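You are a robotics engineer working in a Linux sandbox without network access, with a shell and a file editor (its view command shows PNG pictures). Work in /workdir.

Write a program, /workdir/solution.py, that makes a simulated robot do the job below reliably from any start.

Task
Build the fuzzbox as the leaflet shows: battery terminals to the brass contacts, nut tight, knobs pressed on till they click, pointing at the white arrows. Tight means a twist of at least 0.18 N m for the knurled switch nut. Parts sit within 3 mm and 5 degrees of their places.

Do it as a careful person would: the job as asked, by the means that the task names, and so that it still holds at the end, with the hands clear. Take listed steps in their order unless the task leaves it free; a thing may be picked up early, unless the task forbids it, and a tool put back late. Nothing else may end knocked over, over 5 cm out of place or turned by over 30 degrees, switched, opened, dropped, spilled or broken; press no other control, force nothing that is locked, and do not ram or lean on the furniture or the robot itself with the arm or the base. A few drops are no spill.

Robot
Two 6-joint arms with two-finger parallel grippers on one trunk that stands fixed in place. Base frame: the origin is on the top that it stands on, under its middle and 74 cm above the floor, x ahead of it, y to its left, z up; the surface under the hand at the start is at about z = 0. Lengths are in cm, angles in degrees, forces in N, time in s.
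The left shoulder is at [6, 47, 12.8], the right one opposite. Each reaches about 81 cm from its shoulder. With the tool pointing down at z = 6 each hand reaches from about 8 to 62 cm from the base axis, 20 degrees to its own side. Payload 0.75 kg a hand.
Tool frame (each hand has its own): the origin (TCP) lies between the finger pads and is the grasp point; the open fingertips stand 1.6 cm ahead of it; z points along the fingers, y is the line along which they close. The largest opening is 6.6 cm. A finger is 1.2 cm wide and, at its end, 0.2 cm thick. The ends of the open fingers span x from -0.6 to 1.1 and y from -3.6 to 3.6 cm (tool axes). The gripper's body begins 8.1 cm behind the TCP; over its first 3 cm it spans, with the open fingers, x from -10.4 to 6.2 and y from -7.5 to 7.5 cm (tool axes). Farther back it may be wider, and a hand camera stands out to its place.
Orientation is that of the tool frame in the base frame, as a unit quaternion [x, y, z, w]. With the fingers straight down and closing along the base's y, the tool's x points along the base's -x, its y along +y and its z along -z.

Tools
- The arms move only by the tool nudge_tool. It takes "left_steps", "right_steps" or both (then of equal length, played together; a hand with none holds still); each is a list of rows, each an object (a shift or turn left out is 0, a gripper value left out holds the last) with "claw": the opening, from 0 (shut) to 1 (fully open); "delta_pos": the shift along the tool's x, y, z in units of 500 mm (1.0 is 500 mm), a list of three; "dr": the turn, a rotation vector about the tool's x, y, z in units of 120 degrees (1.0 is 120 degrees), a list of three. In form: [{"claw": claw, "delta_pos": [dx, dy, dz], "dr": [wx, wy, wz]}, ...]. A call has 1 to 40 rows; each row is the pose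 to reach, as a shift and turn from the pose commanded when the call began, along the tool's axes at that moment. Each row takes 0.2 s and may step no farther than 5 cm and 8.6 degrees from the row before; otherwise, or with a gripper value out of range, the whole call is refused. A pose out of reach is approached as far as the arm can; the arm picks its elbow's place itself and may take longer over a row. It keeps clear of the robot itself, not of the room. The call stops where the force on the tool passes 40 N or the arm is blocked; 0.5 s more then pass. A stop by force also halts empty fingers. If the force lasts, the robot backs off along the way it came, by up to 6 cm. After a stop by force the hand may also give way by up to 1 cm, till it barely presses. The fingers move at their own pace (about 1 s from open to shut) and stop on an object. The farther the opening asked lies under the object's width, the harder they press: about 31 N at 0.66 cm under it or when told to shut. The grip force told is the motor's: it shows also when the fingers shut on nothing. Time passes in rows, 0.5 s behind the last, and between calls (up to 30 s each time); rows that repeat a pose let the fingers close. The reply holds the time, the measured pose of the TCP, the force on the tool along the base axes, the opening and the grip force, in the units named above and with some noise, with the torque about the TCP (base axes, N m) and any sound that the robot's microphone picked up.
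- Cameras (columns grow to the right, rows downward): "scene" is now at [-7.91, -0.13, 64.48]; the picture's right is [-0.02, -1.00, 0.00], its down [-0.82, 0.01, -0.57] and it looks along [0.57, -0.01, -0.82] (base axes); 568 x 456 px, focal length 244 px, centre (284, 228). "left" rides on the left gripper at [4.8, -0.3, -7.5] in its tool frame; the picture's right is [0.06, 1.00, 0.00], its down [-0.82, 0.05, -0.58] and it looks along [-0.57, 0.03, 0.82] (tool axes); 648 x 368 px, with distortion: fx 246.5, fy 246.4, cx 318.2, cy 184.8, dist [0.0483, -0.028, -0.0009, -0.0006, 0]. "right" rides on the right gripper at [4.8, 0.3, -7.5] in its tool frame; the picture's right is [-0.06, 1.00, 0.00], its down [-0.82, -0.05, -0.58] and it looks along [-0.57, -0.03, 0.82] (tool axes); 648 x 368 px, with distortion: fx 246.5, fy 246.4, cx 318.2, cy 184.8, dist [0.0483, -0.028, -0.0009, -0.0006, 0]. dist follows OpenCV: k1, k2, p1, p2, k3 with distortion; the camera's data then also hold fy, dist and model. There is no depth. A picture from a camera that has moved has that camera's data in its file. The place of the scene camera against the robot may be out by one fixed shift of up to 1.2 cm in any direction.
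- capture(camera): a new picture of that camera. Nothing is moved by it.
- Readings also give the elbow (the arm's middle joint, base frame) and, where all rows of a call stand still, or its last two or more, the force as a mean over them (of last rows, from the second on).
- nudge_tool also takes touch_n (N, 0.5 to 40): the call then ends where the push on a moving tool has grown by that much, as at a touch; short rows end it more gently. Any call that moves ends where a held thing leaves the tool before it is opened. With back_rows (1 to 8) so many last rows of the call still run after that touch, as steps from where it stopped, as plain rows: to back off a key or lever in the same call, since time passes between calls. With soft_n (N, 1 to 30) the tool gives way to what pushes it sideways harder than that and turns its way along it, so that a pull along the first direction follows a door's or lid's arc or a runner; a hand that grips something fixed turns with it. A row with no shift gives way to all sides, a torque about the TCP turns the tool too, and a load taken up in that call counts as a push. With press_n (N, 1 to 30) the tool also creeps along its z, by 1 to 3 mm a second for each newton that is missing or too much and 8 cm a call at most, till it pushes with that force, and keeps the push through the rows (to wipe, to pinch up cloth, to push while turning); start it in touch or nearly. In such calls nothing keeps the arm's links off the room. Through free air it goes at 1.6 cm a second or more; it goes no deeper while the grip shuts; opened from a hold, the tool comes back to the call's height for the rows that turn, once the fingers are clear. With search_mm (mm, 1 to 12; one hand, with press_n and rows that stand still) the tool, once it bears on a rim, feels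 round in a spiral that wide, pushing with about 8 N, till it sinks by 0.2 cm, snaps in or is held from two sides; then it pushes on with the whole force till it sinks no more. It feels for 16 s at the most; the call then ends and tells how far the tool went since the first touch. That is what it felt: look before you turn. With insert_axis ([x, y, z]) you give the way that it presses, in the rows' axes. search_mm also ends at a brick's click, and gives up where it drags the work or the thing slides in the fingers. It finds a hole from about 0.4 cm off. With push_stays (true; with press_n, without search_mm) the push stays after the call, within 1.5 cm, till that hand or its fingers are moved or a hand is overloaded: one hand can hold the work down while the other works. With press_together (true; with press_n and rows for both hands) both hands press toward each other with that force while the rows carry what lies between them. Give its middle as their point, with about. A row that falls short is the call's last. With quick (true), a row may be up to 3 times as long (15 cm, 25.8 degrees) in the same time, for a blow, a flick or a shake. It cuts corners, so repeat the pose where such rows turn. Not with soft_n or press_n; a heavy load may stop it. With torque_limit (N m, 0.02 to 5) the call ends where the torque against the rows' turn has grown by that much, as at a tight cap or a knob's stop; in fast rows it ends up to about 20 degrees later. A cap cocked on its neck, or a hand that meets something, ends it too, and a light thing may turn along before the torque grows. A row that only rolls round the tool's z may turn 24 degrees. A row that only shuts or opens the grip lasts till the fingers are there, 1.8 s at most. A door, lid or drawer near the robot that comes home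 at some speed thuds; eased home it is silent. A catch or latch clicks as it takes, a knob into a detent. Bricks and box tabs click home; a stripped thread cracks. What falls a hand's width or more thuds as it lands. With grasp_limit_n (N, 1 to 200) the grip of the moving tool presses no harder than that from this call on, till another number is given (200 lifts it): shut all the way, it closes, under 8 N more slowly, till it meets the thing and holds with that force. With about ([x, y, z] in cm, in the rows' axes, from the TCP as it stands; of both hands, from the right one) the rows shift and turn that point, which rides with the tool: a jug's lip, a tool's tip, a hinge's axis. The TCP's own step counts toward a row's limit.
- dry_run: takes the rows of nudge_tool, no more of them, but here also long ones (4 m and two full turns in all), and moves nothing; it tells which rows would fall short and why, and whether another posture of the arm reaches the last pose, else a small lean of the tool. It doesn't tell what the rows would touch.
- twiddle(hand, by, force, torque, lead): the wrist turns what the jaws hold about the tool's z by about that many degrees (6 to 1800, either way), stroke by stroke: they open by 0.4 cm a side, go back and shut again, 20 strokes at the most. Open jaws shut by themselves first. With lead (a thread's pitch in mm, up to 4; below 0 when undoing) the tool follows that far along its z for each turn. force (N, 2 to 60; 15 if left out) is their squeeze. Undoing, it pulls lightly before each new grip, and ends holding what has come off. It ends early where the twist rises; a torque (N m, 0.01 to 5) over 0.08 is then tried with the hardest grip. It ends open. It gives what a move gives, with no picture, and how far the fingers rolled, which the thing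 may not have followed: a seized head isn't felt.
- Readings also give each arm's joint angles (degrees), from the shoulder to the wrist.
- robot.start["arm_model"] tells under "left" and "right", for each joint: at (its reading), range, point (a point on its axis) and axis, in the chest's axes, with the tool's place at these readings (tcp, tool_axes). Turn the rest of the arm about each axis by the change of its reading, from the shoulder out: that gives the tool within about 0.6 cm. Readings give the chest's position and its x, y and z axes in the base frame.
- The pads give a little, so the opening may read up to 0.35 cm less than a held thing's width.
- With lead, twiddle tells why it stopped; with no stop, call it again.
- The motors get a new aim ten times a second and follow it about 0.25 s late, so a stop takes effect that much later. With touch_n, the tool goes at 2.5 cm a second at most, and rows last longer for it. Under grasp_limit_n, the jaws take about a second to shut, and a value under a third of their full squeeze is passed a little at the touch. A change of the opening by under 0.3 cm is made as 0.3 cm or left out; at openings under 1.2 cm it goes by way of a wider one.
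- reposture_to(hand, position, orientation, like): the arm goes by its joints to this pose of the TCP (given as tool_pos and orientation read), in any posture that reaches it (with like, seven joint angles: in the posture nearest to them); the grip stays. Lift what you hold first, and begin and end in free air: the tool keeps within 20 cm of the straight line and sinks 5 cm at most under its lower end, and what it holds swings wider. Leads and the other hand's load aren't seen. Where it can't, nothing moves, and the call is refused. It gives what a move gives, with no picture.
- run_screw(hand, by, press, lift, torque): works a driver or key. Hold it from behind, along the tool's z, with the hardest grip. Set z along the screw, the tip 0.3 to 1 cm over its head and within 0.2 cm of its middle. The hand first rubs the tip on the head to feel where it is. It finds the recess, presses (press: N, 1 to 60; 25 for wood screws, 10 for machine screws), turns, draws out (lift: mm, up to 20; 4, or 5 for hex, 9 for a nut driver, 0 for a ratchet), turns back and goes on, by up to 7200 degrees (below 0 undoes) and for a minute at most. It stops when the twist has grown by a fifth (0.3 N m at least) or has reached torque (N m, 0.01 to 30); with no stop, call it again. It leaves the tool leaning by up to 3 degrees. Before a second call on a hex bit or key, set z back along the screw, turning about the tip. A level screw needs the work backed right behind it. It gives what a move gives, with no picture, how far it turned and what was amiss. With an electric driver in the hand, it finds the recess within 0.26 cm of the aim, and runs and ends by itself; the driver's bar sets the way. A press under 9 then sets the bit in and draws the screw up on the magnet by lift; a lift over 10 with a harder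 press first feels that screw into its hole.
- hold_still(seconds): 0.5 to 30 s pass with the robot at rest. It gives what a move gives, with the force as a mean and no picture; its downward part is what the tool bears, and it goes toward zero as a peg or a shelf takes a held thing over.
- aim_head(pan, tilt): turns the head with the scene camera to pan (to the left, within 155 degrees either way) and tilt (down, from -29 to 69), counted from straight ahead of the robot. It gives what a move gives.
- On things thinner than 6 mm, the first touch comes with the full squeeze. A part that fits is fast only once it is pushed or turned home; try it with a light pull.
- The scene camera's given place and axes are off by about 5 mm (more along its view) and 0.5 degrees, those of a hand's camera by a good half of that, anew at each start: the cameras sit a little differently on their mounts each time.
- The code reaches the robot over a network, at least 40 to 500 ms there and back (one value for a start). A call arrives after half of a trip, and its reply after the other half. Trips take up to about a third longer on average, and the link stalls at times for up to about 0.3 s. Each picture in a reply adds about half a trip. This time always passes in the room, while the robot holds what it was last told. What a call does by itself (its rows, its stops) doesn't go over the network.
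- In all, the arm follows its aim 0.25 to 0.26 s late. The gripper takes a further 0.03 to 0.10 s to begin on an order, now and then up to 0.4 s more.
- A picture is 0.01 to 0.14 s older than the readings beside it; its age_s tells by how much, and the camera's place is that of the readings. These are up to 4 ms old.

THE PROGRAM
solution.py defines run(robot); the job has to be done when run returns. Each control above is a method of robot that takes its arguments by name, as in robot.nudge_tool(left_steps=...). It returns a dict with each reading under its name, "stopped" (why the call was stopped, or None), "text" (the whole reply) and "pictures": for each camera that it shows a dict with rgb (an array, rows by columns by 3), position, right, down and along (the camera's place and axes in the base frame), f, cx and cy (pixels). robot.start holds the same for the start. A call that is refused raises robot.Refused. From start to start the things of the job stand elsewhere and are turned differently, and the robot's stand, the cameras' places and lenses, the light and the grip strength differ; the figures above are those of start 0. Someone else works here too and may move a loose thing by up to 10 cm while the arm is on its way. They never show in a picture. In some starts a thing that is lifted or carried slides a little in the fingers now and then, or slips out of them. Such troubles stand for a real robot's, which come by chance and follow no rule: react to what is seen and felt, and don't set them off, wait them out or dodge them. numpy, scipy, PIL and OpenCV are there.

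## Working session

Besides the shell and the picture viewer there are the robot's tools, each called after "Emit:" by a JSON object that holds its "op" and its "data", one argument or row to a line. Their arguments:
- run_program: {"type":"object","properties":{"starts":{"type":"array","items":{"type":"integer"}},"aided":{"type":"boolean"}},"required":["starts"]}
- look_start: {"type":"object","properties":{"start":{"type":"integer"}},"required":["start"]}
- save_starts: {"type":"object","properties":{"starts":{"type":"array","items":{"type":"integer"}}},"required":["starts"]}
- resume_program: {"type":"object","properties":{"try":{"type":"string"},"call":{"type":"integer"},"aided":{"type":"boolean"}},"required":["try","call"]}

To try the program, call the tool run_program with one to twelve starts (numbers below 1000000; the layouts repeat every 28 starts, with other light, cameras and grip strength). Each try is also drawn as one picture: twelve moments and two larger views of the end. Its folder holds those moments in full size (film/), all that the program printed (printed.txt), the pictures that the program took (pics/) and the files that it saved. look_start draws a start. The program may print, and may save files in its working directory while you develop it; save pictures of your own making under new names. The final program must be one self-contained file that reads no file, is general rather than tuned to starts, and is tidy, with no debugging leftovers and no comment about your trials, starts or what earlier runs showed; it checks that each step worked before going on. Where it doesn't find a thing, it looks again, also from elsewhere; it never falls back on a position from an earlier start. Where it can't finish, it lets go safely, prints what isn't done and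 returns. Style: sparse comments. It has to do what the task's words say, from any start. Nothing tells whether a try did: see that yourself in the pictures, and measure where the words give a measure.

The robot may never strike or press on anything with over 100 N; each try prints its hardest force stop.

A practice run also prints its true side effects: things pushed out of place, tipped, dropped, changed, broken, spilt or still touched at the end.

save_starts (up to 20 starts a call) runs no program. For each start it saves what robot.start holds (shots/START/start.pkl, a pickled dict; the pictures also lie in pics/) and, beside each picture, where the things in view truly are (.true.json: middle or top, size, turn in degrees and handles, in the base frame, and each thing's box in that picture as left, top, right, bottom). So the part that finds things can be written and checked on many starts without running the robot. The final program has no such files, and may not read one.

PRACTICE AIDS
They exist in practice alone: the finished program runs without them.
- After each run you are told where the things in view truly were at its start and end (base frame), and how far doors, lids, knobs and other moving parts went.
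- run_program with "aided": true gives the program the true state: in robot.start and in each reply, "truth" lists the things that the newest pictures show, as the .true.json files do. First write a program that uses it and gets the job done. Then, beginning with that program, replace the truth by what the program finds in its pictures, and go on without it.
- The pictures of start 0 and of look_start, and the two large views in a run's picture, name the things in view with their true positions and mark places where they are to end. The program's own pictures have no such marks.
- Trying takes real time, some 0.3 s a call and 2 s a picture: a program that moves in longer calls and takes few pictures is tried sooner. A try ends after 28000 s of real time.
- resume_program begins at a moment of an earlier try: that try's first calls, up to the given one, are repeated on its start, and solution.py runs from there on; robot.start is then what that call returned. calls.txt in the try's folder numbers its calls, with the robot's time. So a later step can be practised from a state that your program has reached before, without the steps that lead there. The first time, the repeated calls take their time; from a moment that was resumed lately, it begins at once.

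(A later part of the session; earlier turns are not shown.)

```bash
cd /workdir && sed -n 1,175p runs/058_start73/dev.txt | cut -c1-190
```

```text
cwd /workdir/runs/058_start73 drops [('nut', 0.15)]
[3] L RESYNC [26.79 35.   20.4 ]
[3] t=4.5 L  [27. 35. 20.] y-30 err [-0.21 -0.    0.4 ] [-0.6 -0.9 -0.1] f [ 2.2 -0.6  1.6] w 6.59   
[5] R RESYNC [ 26.68 -35.16  20.37]
[5] t=9.3 R  [ 27. -35.  20.] y30 err [-0.32 -0.16  0.37] [ 1.1 -0.6  0.1] f [-0.2  0.2 -0.5] w 6.59   
[7] t=13.8 R  [19.77  0.98 15.92] y30 err [ 0.01 -0.12  0.06] [-0.2  0.  -0.2] f [-0.5 -6.3 -2.1] w 6.59   
  [8] right base ok  n=354 sh=0.92 su=2.4 [-0.37  0.54 -0.11  4.08 -0.69  1.14]
[9] t=23.9 R  [24.52  0.38 10.84] y-50 err [ 0.   -0.07 -0.01] [ 0.1 -0.1 -0.3] f [-2.5 -6.1 -0.4] w 6.59   
  [10] right base ok  n=263 sh=0.96 su=2.1 [-0.26 -0.13  0.26 -0.31  0.33  0.41]
[11] t=27.6 R  [22.55  3.11 11.4 ] y0 err [-0.08  0.01 -0.03] [-0.3 -0.   0.3] f [-1.6 -7.9 -1.5] w 6.59   
  [12] right base ok  n=441 sh=0.88 su=0.8 [ 0.02  0.03  0.02  0.15 -0.13 -0.1 ]
[13] t=32.4 R  [22.13  1.03 11.15] y85 err [ 0.06 -0.02 -0.22] [-0.1  0.  -0. ] f [2.2 6.5 0. ] w 6.59   
  [14] right base ok  n=296 sh=0.94 su=1.2 [-0.05  0.04  0.05  0.04 -0.17  0.  ]
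[15] t=36.4 R  [ 27. -35.  20.] y30 err [ 0.01  0.05 -0.  ] [-0.1 -0.1  0.1] f [ 0.2  0.4 -3.7] w 6.59   
[16] t=39.8 L  [18.94  7.06 15.86] y-30 err [-0.09  0.11 -0.06] [-0.2 -0.1 -0. ] f [-0.9  5.9 -2.2] w 6.59   
  [17] left base ok  n=328 sh=0.93 su=1.3 [ 0.85  0.97 -0.54  1.12 -0.45 -0.22]
[18] t=45.9 L  [24.49  7.61 10.79] y50 err [ 0.03 -0.07  0.  ] [0.  0.3 0.1] f [-4.   5.3 -0.8] w 6.59   
  [19] left base ok  n=280 sh=0.93 su=6.3 [-0.07 -1.24 -0.19 -0.73  1.84 -0.87]
[20] t=49.7 L  [23.31  4.51 11.31] y0 err [-0.14  0.01  0.04] [ 0.2  0.1 -0.2] f [-1.9  6.8 -1.4] w 6.59   
  [21] left base ok  n=410 sh=0.84 su=2.8 [-0.13  0.09 -0.04 -0.16 -0.36  0.24]
[22] t=54.5 L  [22.74  6.72 11.01] y-85 err [-0.03  0.09 -0.08] [ 0.3  0.1 -0.1] f [ 1.8 -5.6  0.1] w 6.59   
  [23] left base BAD n=256 sh=0.59 su=5.0 [ 0.53  0.4   0.35  1.44 -1.35  0.14]
[24] t=57.8 L  [19.61  6.51 15.71] y-30 err [ 0.03 -0.05 -0.03] [ 0.1 -0.2 -0.2] f [-0.2  5.7 -2.3] w 6.59   
  [25] left base ok  n=350 sh=0.92 su=2.7 [ 0.18  0.21  0.07  0.05 -0.37  0.14]
[26] t=61.4 L  [27. 35. 20.] y-30 err [0.04 0.01 0.24] [-0.2  0.   0.1] f [-1.1  0.6 -3.4] w 6.59   
CHECKPOINT a call 27 base [23.09  3.54  1.2 ] -91.6
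[28] t=64.5 L  [31.67 21.12  9.85] y-23 err [ 0.06 -0.11  0.06] [-0.3 -0.2 -0. ] f [-3.7  4.9 -0.3] w 6.59   
  [29] left battery ok  n=102 sh=0.93 su=2.9 [-0.   -0.   -0.15  1.35  0.03 -0.01]
[30] t=71.8 L  [31.39 21.39  5.82] y-122 err [ 0.03 -0.02 -0.08] [-0.  -0.2  0.1] f [ 1.3 -1.1  1.9] w 3.91   
  [31] left battery ok  n=105 sh=0.86 su=5.8 [ 0.51  0.27  0.07  0.49 -0.07 -0.17]
[32] t=73.5 Ls [31.31 21.14  4.21] y-122 err [ 0.09 -0.01 -0.03] [-0.3  0.2  0.3] f [0.9 0.4 2.5] w 3.91   
[33] t=74.7 Ls [31.32 21.13  3.11] y-122 err [ 0.1  -0.03  0.32] [-0.4 -0.3  0.1] f [ 0.4  0.9 17. ] w 3.97   
[34] t=75.9 Ls [31.32 21.13  3.11] y-122 err [ 0.08 -0.06  0.32] [-0.2 -0.6  0.1] f [-2.   2.9 19. ] w 3.97   
[35] t=77.1 Ls [31.32 21.13  3.11] y-122 err [ 0.07 -0.05  0.32] [-0.2 -0.6 -0. ] f [-2.8  1.8 17.3] w 3.95   
  [36] left battery ok  n=107 sh=0.84 su=3.1 [ 0.08  0.1  -0.14 -0.08 -0.56 -0.19]
[37] L grip 0.0 -> 2.54 f [-0.8  0.   2.4]  
[38] t=80.8 L  [31.13 21.27  5.53] y-122 err [-0.01  0.02 -0.24] [ 0.1  0.3 -0.2] f [-1.5  0.5 -3.8] w 2.54   
  [39] left battery ok  n=78 sh=0.78 su=5.9 [ 0.25  0.33 -0.31  1.31 -4.05 -0.5 ]
  [39] left battery ok  n=76 sh=0.76 su=0.8 [ 0.01  0.04 -0.02  0.38 -0.19  0.09]
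trouble: the battery sits badly in the hand
[41] t=84.4 Ls [31.06 21.4   4.43] y-122 err [-0.04 -0.14 -0.21] [-0.1  0.2 -0. ] f [-3.   4.9 -0.7] w 2.54   
[42] t=85.6 Lt [31.06 21.4   3.83] y-122 err [-0.    0.04 -0.22] [ 0.1  0.1 -0. ] f [0.2 0.1 0.8] w 2.54   
[43] L grip 3.9 -> 3.95 f [-0.5  1.3 -0.5]  
[44] t=88.6 L  [31.05 21.44  9.59] y-121 err [-0.01  0.06 -0.11] [ 0.2  0.3 -0.5] f [-0.7  0.3 -4.5] w 3.95   
[45] t=92.0 L  [27. 35. 20.] y-30 err [ 0.    0.01 -0.07] [-0.1 -0.1  0.2] f [ 3.5 -3.1  0.7] w 3.95   
[48] t=100.8 L  [29.97 22.9  11.26] y140 err [ 0.11 -0.16 -0.05] [0.2 0.1 0.1] f [-1.9  2.8  0.7] w 3.95   
[49] L grip 6.6 -> 6.59 f [ 1.8 -1.   0. ]  
[52] t=111.7 L  [28.91 22.41 11.05] y-20 err [ 0.   -0.04  0.03] [-0.3 -0.  -0.2] f [ 3.1 -4.6  0. ] w 6.59   
[54] t=116.4 L  [33.34 24.04 11.05] y-120 err [ 0.08 -0.08  0.02] [0.2 0.3 0. ] f [-4.8  1.8 -1.1] w 6.59   
EXAMINE battery True [31.39 21.72  1.3 ] yaw -124 up [0.02 0.03 1.  ]
[56] t=127.8 L  [31.04 21.43  6.05] y-124 err [ 0.01 -0.13  0.08] [-0.2 -0.   0.4] f [ 1.1 -0.9  2.2] w 3.91   
  [57] left battery ok  n=103 sh=0.88 su=2.1 [-0.02  0.31 -0.16 -0.46  0.52  0.99]
[58] t=129.6 Ls [31.13 21.33  4.37] y-123 err [-0.06 -0.1   0.08] [-0.3  0.1 -0.3] f [ 0.7 -1.1  3.1] w 3.91   
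[59] t=130.8 Ls [31.15 21.32  3.27] y-123 err [-0.02 -0.08  0.3 ] [-0.3  0.1 -0.2] f [-0.6 -0.4 15.4] w 3.95   
[60] t=131.9 Ls [31.15 21.32  3.27] y-123 err [-0.03 -0.09  0.31] [-0.1 -0.3 -0.2] f [-2.7  0.4 19.3] w 3.97   
[61] t=133.2 Ls [31.15 21.32  3.27] y-123 err [-0.02 -0.08  0.3 ] [-0.3 -0.1 -0.1] f [-2.9  1.1 17. ] w 3.95   
  [62] left battery ok  n=111 sh=0.85 su=2.7 [-0.02  0.01 -0.19 -0.05 -0.56  0.02]
[63] L grip 0.0 -> 2.54 f [-1.9  2.4 -0.4]  
[64] t=136.9 L  [31.11 21.25  5.69] y-123 err [ 0.05 -0.02 -0.3 ] [ 0.4  0.3 -0.1] f [-0.8  0.  -4.2] w 2.54   
  [65] left battery ok  n=70 sh=0.69 su=2.6 [-0.19  0.08  0.25  0.33  2.77 -1.5 ]
  hold battery pad at [ 0.26 -0.06  0.25] up [-0.04 -0.   -1.  ]
[66] t=140.4 L  [22.79  5.68  7.94] y-90 err [-0.02  0.33 -0.54] [0.4 0.1 0.2] f [-2.6  5.8 -0.8] w 2.54 off [-0.34 -0.04  3.51 -0.09  0.37  0.17]  
  [67] left battery ok  n=62 sh=0.72 su=0.5 [-0.04  0.    0.04  0.21  0.5   0.05]
  hold battery pad at [ 0.29 -0.06  0.21] up [-0.05 -0.01 -1.  ]
  [67] left base ok  n=228 sh=0.84 su=5.6 [ 0.59  0.01  0.15  0.34 -1.25 -0.22]
[68] t=142.2 L  [22.75  5.5   7.89] y-90 err [-0.03  0.12 -0.08] [-0. -0. -0.] f [ 0.2  1.5 -2.6] w 2.54 off [-0.11 -0.03  3.98  0.02 -0.01 -0.05]  
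[69] t=143.4 Ls [22.75  5.5   6.53] y-90 err [-0.    0.06 -0.43] [0.3 0.1 0. ] f [ 0.3 -0.8  0.2] w 2.54 off [-0.07 -0.01  2.28 -0.08  0.33  0.02]  
  [70] left battery ok  n=62 sh=0.77 su=0.8 [ 0.02 -0.02 -0.02 -0.67 -0.37 -0.48]
  hold battery pad at [ 0.27 -0.05  0.21] up [-0.05  0.01 -1.  ]
  [70] left base ok  n=264 sh=0.85 su=3.8 [ 0.23  0.11 -0.    0.24 -0.48 -0.05]
[71] t=145.3 Ls [22.75  5.5   5.96] y-90 err [ 0.16  0.15 -0.27] [0.5 0.3 0.1] f [-1.1  0.3  1.2] w 2.54 off [-0.17  0.14  1.88 -0.29  0.54  0.1 ]  
[72] t=146.5 L  [22.75  5.5   6.56] y-90 err [ 0.15 -0.04  0.15] [-0.2 -0.4  0.2] f [ 1.4 -2.1 -2.4] w 2.54 off [ 0.05  0.16  2.9   0.41 -0.16  0.17]  
[73] t=147.7 Ls [22.75  5.5   5.96] y-90 err [-0.08 -0.03  0.01] [-0.2 -0.1  0. ] f [ 0.9 -1.9  2.4] w 2.54 off [ 0.04 -0.08  2.16  0.07 -0.23  0.02]  
[74] t=148.9 Ls [22.75  5.5   5.96] y-90 err [-0.02 -0.01 -0.08] [ 0.2 -0.1 -0.1] f [-3.3  5.7 -1.2] w 2.54 off [ 0.01 -0.02  2.07  0.06  0.2  -0.14]  
[75] t=150.3 Lt [22.75  5.5   5.38] y-90 err [ 0.02 -0.05 -0.14] [-0.  -0.1 -0.1] f [ 1.1 -1.7  1.7] w 2.54 off [ 0.06  0.03  1.44  0.12 -0.03 -0.11]  
[76] t=151.7 Lt [22.75  5.5   4.88] y-90 err [ 0.05 -0.12  0.12] [-0.3 -0.2 -0. ] f [-0.2 -0.4 14. ] w 2.54 off [ 0.13  0.06  1.19  0.23 -0.3  -0.01]  
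[77] t=154.5 Lt [22.75  5.5   4.9 ] y-90 err [-0.06 -0.14 -0.41] [0.2 0.2 0.1] f [ 0.4 -4.1  5.4] w 2.54 off [ 0.13 -0.07  0.68 -0.2   0.24  0.07]  
[78] t=155.9 Lt [22.75  5.5   3.99] y-90 err [-0.02 -0.19  0.26] [-0.3 -0.  -0.2] f [-1.2 -0.3 16. ] w 2.54 off [ 0.2  -0.01  0.43  0.03 -0.28 -0.24]  
  [79] left battery ok  n=66 sh=0.73 su=2.1 [-0.08  0.09  0.09  1.07  2.52  0.19]
  hold battery pad at [ 0.31 -0.11  0.16] up [-0.09 -0.01 -1.  ]
  [79] left base ok  n=241 sh=0.82 su=4.1 [ 0.49  0.24 -0.02  0.24 -0.5   0.15]
LOWER battery True off [-0.35 -0.16  0.53  0.86  2.65 -0.16]
[80] L grip 3.9 -> 3.95 f [-0.1  1.8 -0.1]  
[81] t=159.4 L  [22.88  5.37  7.79] y-90 err [ 0.02 -0.08  0.01] [-0.4 -0.2  0. ] f [-0.8  1.7 -4.4] w 3.95   
  [82] left base ok  n=285 sh=0.85 su=1.1 [ 0.08 -0.02  0.03  0.06 -0.18  0.05]
  [82] left battery ok  n=104 sh=0.90 su=2.8 [ 0.19  0.18 -0.11 -1.   -1.85 -0.05]
  [82] left base ok  n=310 sh=0.89 su=0.8 [-0.   -0.01  0.01  0.03 -0.04  0.01]
MISS battery [-0.17  0.01  0.42 -0.15  0.85 -0.19]
CHECKPOINT bat call 82 base [22.86  3.37  1.21] -91.5
[83] t=161.5 L  [22.94  5.02  9.67] y-90 err [ 0.03 -0.1  -0.08] [-0.2 -0.1  0.3] f [-1.8  5.8 -0.8] w 3.95   
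[84] L grip 6.6 -> 6.59 f [ 1.  -0.1  0.3]  
  [85] left base ok  n=320 sh=0.94 su=0.7 [ 0.02 -0.03  0.01 -0.   -0.06 -0.1 ]
[86] t=164.9 L  [22.9   5.51  6.65] y-90 err [ 0.13 -0.12 -0.06] [-0.1 -0.1  0.2] f [ 0.  -2.7  2.3] w 0.0   
[87] t=166.1 Ls [22.9   5.51  5.85] y-90 err [ 0.13 -0.1   0.16] [0.1 0.1 0. ] f [ 1.9 -1.3  5.8] w 0.0   
[88] t=167.3 Ls [22.9   5.51  5.85] y-90 err [ 0.14 -0.11  0.13] [ 0.1 -0.1  0. ] f [ 1.7 -2.5  7.2] w 0.0   
[89] t=168.5 Ls [22.9   5.51  5.85] y-90 err [ 0.12 -0.12  0.11] [-0.  -0.2  0. ] f [ 1.5 -2.2 13.6] w 0.0   
[90] t=171.1 Lt [22.9   5.51  4.95] y-90 err [ 0.11 -0.11  1.  ] [-1.1 -0.6 -0.2] f [-0.1  4.1 19.3] w 0.0   
[91] t=173.7 Lt [22.9   5.51  4.95] y-90 err [ 0.11 -0.12  1.  ] [-1.1 -0.6 -0.2] f [-2.6  9.1 17.7] w 0.0   
[92] t=175.7 Lt [22.9   5.51  4.95] y-90 err [ 0.29 -0.08  1.01] [-0.9 -1.  -0.2] f [ 0.4  1.1 -1.1] w 0.0  stopped in row 7 (left hand): the force on the tool passed its limit at 40 N (the 
[94] L RESYNC [22.67  5.09  9.17]
[94] t=178.1 L  [22.9   5.51  8.45] y-90 err [-0.24 -0.42  0.72] [-1.4 -0.2 -0.1] f [ 1.1 -1.4  1. ] w 3.91   
  [95] left base ok  n=303 sh=0.89 su=1.1 [ 0.12  0.02  0.05  0.08 -0.2  -0.03]
  [95] left battery ok  n=100 sh=0.91 su=1.4 [-0.08 -0.02  0.31 -0.59  0.56 -0.39]
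MISS battery [-0.08 -0.02  0.3  -0.58  0.55 -0.39]
CHECKPOINT home call 95 base [22.84  3.34  1.21] -91.6
[96] t=181.8 L  [27. 35. 20.] y-30 err [-0.11  0.04 -0.24] [ 0.4  0.3 -0.1] f [ 3.3 -2.2  1. ] w 3.91   
[98] R RESYNC [ 21.86 -20.75  14.51]
[98] t=185.8 R  [ 21.74 -20.9   14.  ] y89 err [0.12 0.16 0.51] [ 0.8 -0.8  0.4] f [-0.3  0.1 -1.4] w 6.59   
  [99] right circuit board ok  n=241 sh=0.98 su=1.2 [ 0.   -0.   -0.23  0.11 -0.37 -0.  ]
[100] t=191.9 R  [ 21.5  -16.86   6.53] y88 err [-0.06  0.01  0.2 ] [-0.   0.1 -0. ] f [0.5 1.1 2.2] w 5.69   
  [101] right circuit board ok  n=299 sh=0.93 su=0.9 [ 0.06  0.    0.04 -0.08 -0.02 -0.04]
[102] t=193.9 Rs [ 21.53 -16.88   4.14] y88 err [-0.01  0.1   0.12] [ 0.1 -0.1 -0.2] f [0.6 1.9 2.8] w 5.69   
[103] t=195.1 Rs [ 21.54 -16.88   3.04] y88 err [ 0.06  0.01 -0.01] [ 0.2 -0.  -0.1] f [0.2 0.  1.9] w 5.69   
  [104] right circuit board ok  n=312 sh=0.93 su=1.6 [ 0.02  0.02  0.04  0.1   0.16 -0.2 ]
[105] R grip 0.0 -> 4.28 f [-1.  -0.4 -0.2]  
[106] t=198.9 R  [ 21.58 -16.91   4.95] y89 err [ 0.14 -0.04 -0.12] [-0.   0.  -0.2] f [-1.1 -0.2 -3.3] w 4.28   
  [107] right circuit board ok  n=282 sh=0.92 su=0.5 [-0.04  0.01  0.04  0.25  0.11 -0.2 ]
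  hold circuit board pad at [ 0.01 -0.01 -0.08] up [ 0.  0. -1.]
[108] t=203.3 R  [29.87  3.43  9.78] y89 err [-0.12  0.13 -0.22] [-0.4  0.2  0.1] f [-3.6 -7.3 -2. ] w 4.28   
  [109] right circuit board ok  n=270 sh=0.89 su=0.3 [-0.01 -0.   -0.01 -0.19  0.24  0.14]
  hold circuit board pad at [ 0.02 -0.01 -0.08] up [ 0.  0. -1.]
  [109] right base ok  n=86 sh=0.80 su=3.3 [-0.45 -0.06  0.07  0.16  0.31 -0.14]
[110] t=205.6 R  [23.    5.78  9.76] y89 err [ 0.08 -0.01 -0.25] [-0.4 -0.1 -0.1] f [ 3.6 10.   0.2] w 4.28   
[111] t=207.0 Rs [23.    5.78  6.21] y89 err [-0.06  0.06  0.03] [-0.1 -0.1  0.1] f [1.1 0.9 2.2] w 4.28 off [-0.05 -0.05  2.03  0.09 -0.13  0.08]  
  [112] right circuit board ok  n=257 sh=0.84 su=0.2 [ 0.01  0.    0.01  0.09 -0.18 -0.1 ]
  hold circuit board pad at [ 0.01 -0.01 -0.09] up [ 0.  0. -1.]
  [112] right base BAD n=0 sh=0.00 su=0.0 [0. 0. 0. 0. 0. 0.]
[113] t=208.9 Rs [22.99  5.79  5.65] y89 err [ 0.02 -0.03 -0.19] [-0.3  0.1  0.3] f [-1.1 -4.5  0.2] w 4.28 off [ 0.04  0.02  1.26 -0.04 -0.34  0.3 ]  
[114] t=210.3 Rt [22.99  5.79  4.97] y89 err [ 0.02 -0.02 -0.12] [ 0.   0.2 -0.1] f [ 0.1 -0.7  0.8] w 4.28 off [ 0.02  0.02  0.64 -0.19 -0.   -0.11]  
[115] t=211.7 Rt [22.99  5.79  4.47] y89 err [ 0.06 -0.   -0.01] [ 0.   0.2 -0.2] f [0.8 1.9 1.8] w 4.28 off [ 0.    0.05  0.25 -0.19  0.   -0.23]  
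[116] t=213.1 Rt [22.99  5.79  3.97] y89 err [0.07 0.01 0.36] [ 0.1 -0.1 -0.2] f [ 2.1  4.6 13.4] w 4.28 off [-0.01  0.07  0.13  0.06  0.08 -0.18]  
  [117] right circuit board ok  n=263 sh=0.89 su=0.3 [-0.   -0.01 -0.01 -0.13 -0.15  0.09]
  hold circuit board pad at [ 0.01 -0.01 -0.08] up [-0.  0. -1.]
  [117] right base ok  n=41 sh=1.00 su=0.6 [-0.    0.08 -0.01  0.02  0.    0.14]
LOWER circuit board True off [-0.01 -0.02  0.12 -0.09 -0.07 -0.23]
[118] R grip 5.7 -> 5.69 f [-2.3 -4.  -1.9]  
[119] t=216.6 R  [23.02  5.7   7.67] y89 err [-0.03  0.05  0.14] [ 0.2 -0.1 -0. ] f [ 0.2 -0.7 -3.3] w 5.69   
  [120] right base ok  n=124 sh=0.99 su=0.7 [ 0.05 -0.03  0.02 -0.02  0.    0.11]
  [120] right circuit board ok  n=266 sh=0.95 su=1.0 [-0.05 -0.01 -0.13  0.2   0.06  0.02]
  [120] right base ok  n=124 sh=0.99 su=0.3 [ 0.02 -0.    0.01  0.    0.02  0.  ]
  [120] right circuit board ok  n=268 sh=0.96 su=1.3 [-0.07 -0.02 -0.    0.07 -0.03 -0.19]
MISS circuit board [-0.01 -0.01 -0.    0.01  0.   -0.12]
CHECKPOINT cir call 120 base [22.99  3.56  1.23] -90.9
[121] t=221.6 R  [ 27. -35.  20.] y30 err [-0.24 -0.13 -0.14] [0.1 0.1 0.1] f [3.2 1.5 1.1] w 5.69   
[122] t=224.6 L  [24.4  30.09 13.5 ] y-94 err [-0.07 -0.1  -0.12] [0. 0. 0.] f [-0.2  0.1  2.7] w 3.91   
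[123] L grip 6.6 -> 6.59 f [-1.2  1.3 -1.6]  
  [124] left cover ok  n=248 sh=0.96 su=0.4 [-0.    0.   -0.15  0.43 -0.8   0.  ]
[125] t=235.3 L  [22.49 23.74  7.37] y-95 err [ 0.13 -0.14  0.05] [-0.   0.2  0.1] f [-2.8  4.9  0.4] w 6.59   
  [126] left cover ok  n=270 sh=1.00 su=2.9 [ 0.08  0.23 -0.08  0.    0.01  0.08]
[127] t=237.3 Ls [22.63 23.67  5.3 ] y-95 err [ 0.11 -0.36  1.62] [-1.4 -0.5 -0.3] f [0.1 1.5 7.8] w 6.59  stopped in row 2 (left hand): the force on the tool passed its limit at 49 N (the r
trouble: stopped in row 2 (left hand): the force on the tool passed its limit at 49 N (the readings are from after the stop); the commanded pose is now the measured one
[129] L RESYNC [27.02 34.96 20.58]
[129] t=241.3 L  [27. 35. 20.] y-30 err [ 0.02 -0.04  0.58] [-0.9 -0.9  0. ] f [ 0.3 -1.1  0.8] w 6.59   
[130] t=244.5 L  [23.13 29.48 13.29] y-95 err [0.06 0.02 0.02] [-0.2 -0.5 -0.5] f [ 0.1 -1.4  1.8] w 6.59   
  [131] left cover ok  n=257 sh=0.96 su=0.4 [-0.   -0.   -0.15  0.24 -0.83  0.  ]
[132] t=254.7 L  [22.49 23.65  7.38] y-95 err [ 0.   -0.26  0.21] [-0.3 -0.3  0.1] f [-2.3  5.4 -0.2] w 6.59   
  [133] left cover ok  n=266 sh=1.00 su=2.8 [ 0.03  0.21 -0.1   0.23 -0.01  0.06]
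[134] t=256.5 Ls [22.61 23.63  5.3 ] y-95 err [ 0.06 -0.04  0.01] [-0.4 -0.1  0.3] f [ 0.  -1.6  3. ] w 6.59   
[135] t=257.7 Ls [22.62 23.63  4.2 ] y-95 err [ 0.09 -0.09 -0.03] [ 0.1 -0.   0. ] f [-0.1 -0.7  3.1] w 6.59   
  [136] left cover ok  n=230 sh=0.98 su=1.7 [ 0.04  0.07 -0.06  0.33 -0.09  0.1 ]
[137] L grip 0.0 -> 5.73 f [-1.6  1.8  1.1]  
[138] t=261.4 L  [22.65 23.55  6.14] y-95 err [ 0.04 -0.08 -0.02] [ 0.1  0.1 -0. ] f [ 0.   0.4 -5.5] w 5.73   
  [139] left cover ok  n=230 sh=0.96 su=5.6 [-0.01  0.32  0.03  0.07  0.07  0.  ]
  hold cover pad at [ 0.05 -0.29 -0.02] up [ 0.   -0.01 -1.  ]
[140] t=265.2 L  [29.61  5.19 11.37] y-90 err [ 0.05  0.2  -0.27] [0.3 0.3 0.3] f [-4.3  7.3 -3. ] w 5.73   
  [141] left cover ok  n=235 sh=0.98 su=0.7 [-0.    0.03 -0.    0.17 -0.01 -0.  ]
  hold cover pad at [ 0.06 -0.31 -0.01] up [ 0.   -0.01 -1.  ]
  [141] left base BAD n=11 sh=0.39 su=4.4 [ 0.34  0.5   0.13  0.39 -0.43  0.43]
  [141] left circuit board ok  n=85 sh=0.72 su=2.5 [ 0.13 -0.08  0.02 -0.03 -0.36 -0.61]
[142] t=267.8 L  [22.53  3.2  11.37] y-91 err [-0.04 -0.   -0.23] [0.1 0.2 0.1] f [ 3.1 -7.5 -1.3] w 5.73   
[143] t=269.2 Ls [22.53  3.2   7.89] y-91 err [-0.03  0.06 -0.12] [ 0.1 -0.  -0.3] f [ 0.2 -0.8  1.2] w 5.73 off [-0.05 -0.02  2.98 -0.    0.11 -0.25]  
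  [144] left cover ok  n=237 sh=1.00 su=0.1 [ 0.   -0.   -0.   -0.09  0.01 -0.02]
  hold cover pad at [ 0.05 -0.32 -0.01] up [ 0.   -0.01 -1.  ]
  [144] left base BAD n=0 sh=0.00 su=0.0 [0. 0. 0. 0. 0. 0.]
  [144] left circuit board BAD n=0 sh=0.00 su=0.0 [0. 0. 0. 0. 0. 0.]
```

```bash
cd /workdir && cat src/4_belief.py
```

```text
# ---------------------------------------------------------------- estimation

FULLY_OPEN = 6.6
PAD = np.array([.33, 0, 1.2])


class Frame:
    """A pose with its derivative by the filter's state."""

    def __init__(self, T, slope):
        self.T, self.slope = T, slope

    def __matmul__(self, other):
        return Frame(self.T @ other.T, adjoint(other.T) @ self.slope + other.slope)

    def inverse(self):
        T = inv(self.T)
        return Frame(T, -adjoint(T) @ self.slope)


class Belief:
    SIZE = 120
    MODEL_ERROR = spread(.015, .015, .03, .15, .15, .1)

    def __init__(self):
        self.x, self.P, self.used = np.zeros(self.SIZE), np.zeros((self.SIZE, self.SIZE)), 0

    def add(self, covariance):
        slot = slice(self.used, self.used + 6)
        self.used += 6
        self.reset(slot, covariance)
        return slot

    def reset(self, slot, covariance):
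        self.x[slot], self.P[slot], self.P[:, slot] = 0, 0, 0
        self.P[slot, slot] = covariance

    def fade(self, slot, keep, sigmas):
        self.x[slot] *= keep
        self.P[slot] *= keep[:, None]
        self.P[:, slot] *= keep
        self.P[slot, slot] += np.diag((1 - keep ** 2) * sigmas ** 2)

    def frame(self, T, slot):
        return Frame(bump(T, self.x[slot]), np.eye(self.SIZE)[slot])

    def covariance(self, frame):
        return frame.slope @ self.P @ frame.slope.T + spread(.004, .004, .004, .03, .03, .03)

    def update(self, frame, step, info):
        """Takes in a fit that moved a frame by step, with the information that its picture gave."""
        S = self.covariance(frame)
        soften = np.linalg.inv(np.eye(6) + info @ self.MODEL_ERROR)
        pull, info = soften @ (info @ step + np.linalg.solve(S, step)), soften @ info
        cross = self.P @ frame.slope.T
        gain = cross @ np.linalg.inv(np.eye(6) + info @ S)
        self.x += gain @ pull
        self.P -= gain @ info @ cross.T
        self.P = (self.P + self.P.T) / 2


class Hold:
    """A way to grip a part, by a frame with y along the closing line and z toward the hand."""

    def __init__(self, width, point, yaw=0, roll=0, leans=(0, 8, -8, 15, -15, 22, -22)):
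        self.width, self.point, self.leans = width, np.array(point, float), leans
        self.T = flat(*point, yaw) @ pose(R=rot([roll, 0, 0]))
        self.least = max(width - .6, width / 3)
        self.opening, self.wide = np.clip([width + 1.3, width + 4.2], 2, FULLY_OPEN)

    def grasp(self, yaw, lean):
        return self.T @ hand_down((0, 0, 0), yaw, lean) @ pose(-PAD)


class Part:
    """A thing whose pose is kept against its parent: the room, a hand or the base."""

    def __init__(self, belief, name, model, size, seat, entry=0., slack=0., holds=(), spare_holds=()):
        """seat: its place on the base; entry, slack: how far above that it can catch; spare holds serve to turn it over."""
        self.belief, self.name, self.model, self.size = belief, name, model, np.array(size, float)
        self.seat, self.entry, self.slack, self.holds, self.spare_holds = seat, entry, slack, holds, spare_holds
        self.round, self.long = size[0] == size[1], size[0] > 10
        self.hold, self.origin, self.mounted, self.upset = None, None, False, False
        self.slot, self.parent, self.local = belief.add(np.zeros((6, 6))), None, None

    def lose(self):
        self.parent = self.local = None

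    def put(self, local, covariance, parent=None):
        self.parent, self.local = parent, local
        self.belief.reset(self.slot, covariance)

    def loosen(self, covariance):
        self.belief.P[self.slot, self.slot] += covariance

    def turn(self, angle):
        self.belief.x[self.slot][5] += angle

    def frame(self):
        own = self.belief.frame(self.local, self.slot)
        return own if self.parent is None else self.parent.frame() @ own

    @property
    def T(self):
        return self.frame().T

    @property
    def relative(self):
        return bump(self.local, self.belief.x[self.slot])

    def corners(self, T=None):
        x, y, z = self.size / [2, 2, 1]
        return apply(self.T if T is None else T, oblong(-x, x, -y, y, 0) + oblong(-x, x, -y, y, z))

    def vertices(self, T=None):
        rings = [ring for solid in self.model for ring in (solid.low, solid.high)]
        return apply(self.T if T is None else T, np.vstack(rings))

    def room(self, points):
        """How near the points come to its solids."""
        local = apply(inv(self.T), points)
        return min((local @ solid.normals.T - solid.offsets).max(1).min() for solid in self.model)

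    def distance(self, points):
        local = apply(inv(self.T), points) - [0, 0, self.size[2] / 2]
        if self.round:
            local[:, 0], local[:, 1] = norm(local[:, :2]), 0
        outside = abs(local) - self.size / 2
        return norm(np.maximum(outside, 0)) + np.minimum(outside.max(1), 0)
```

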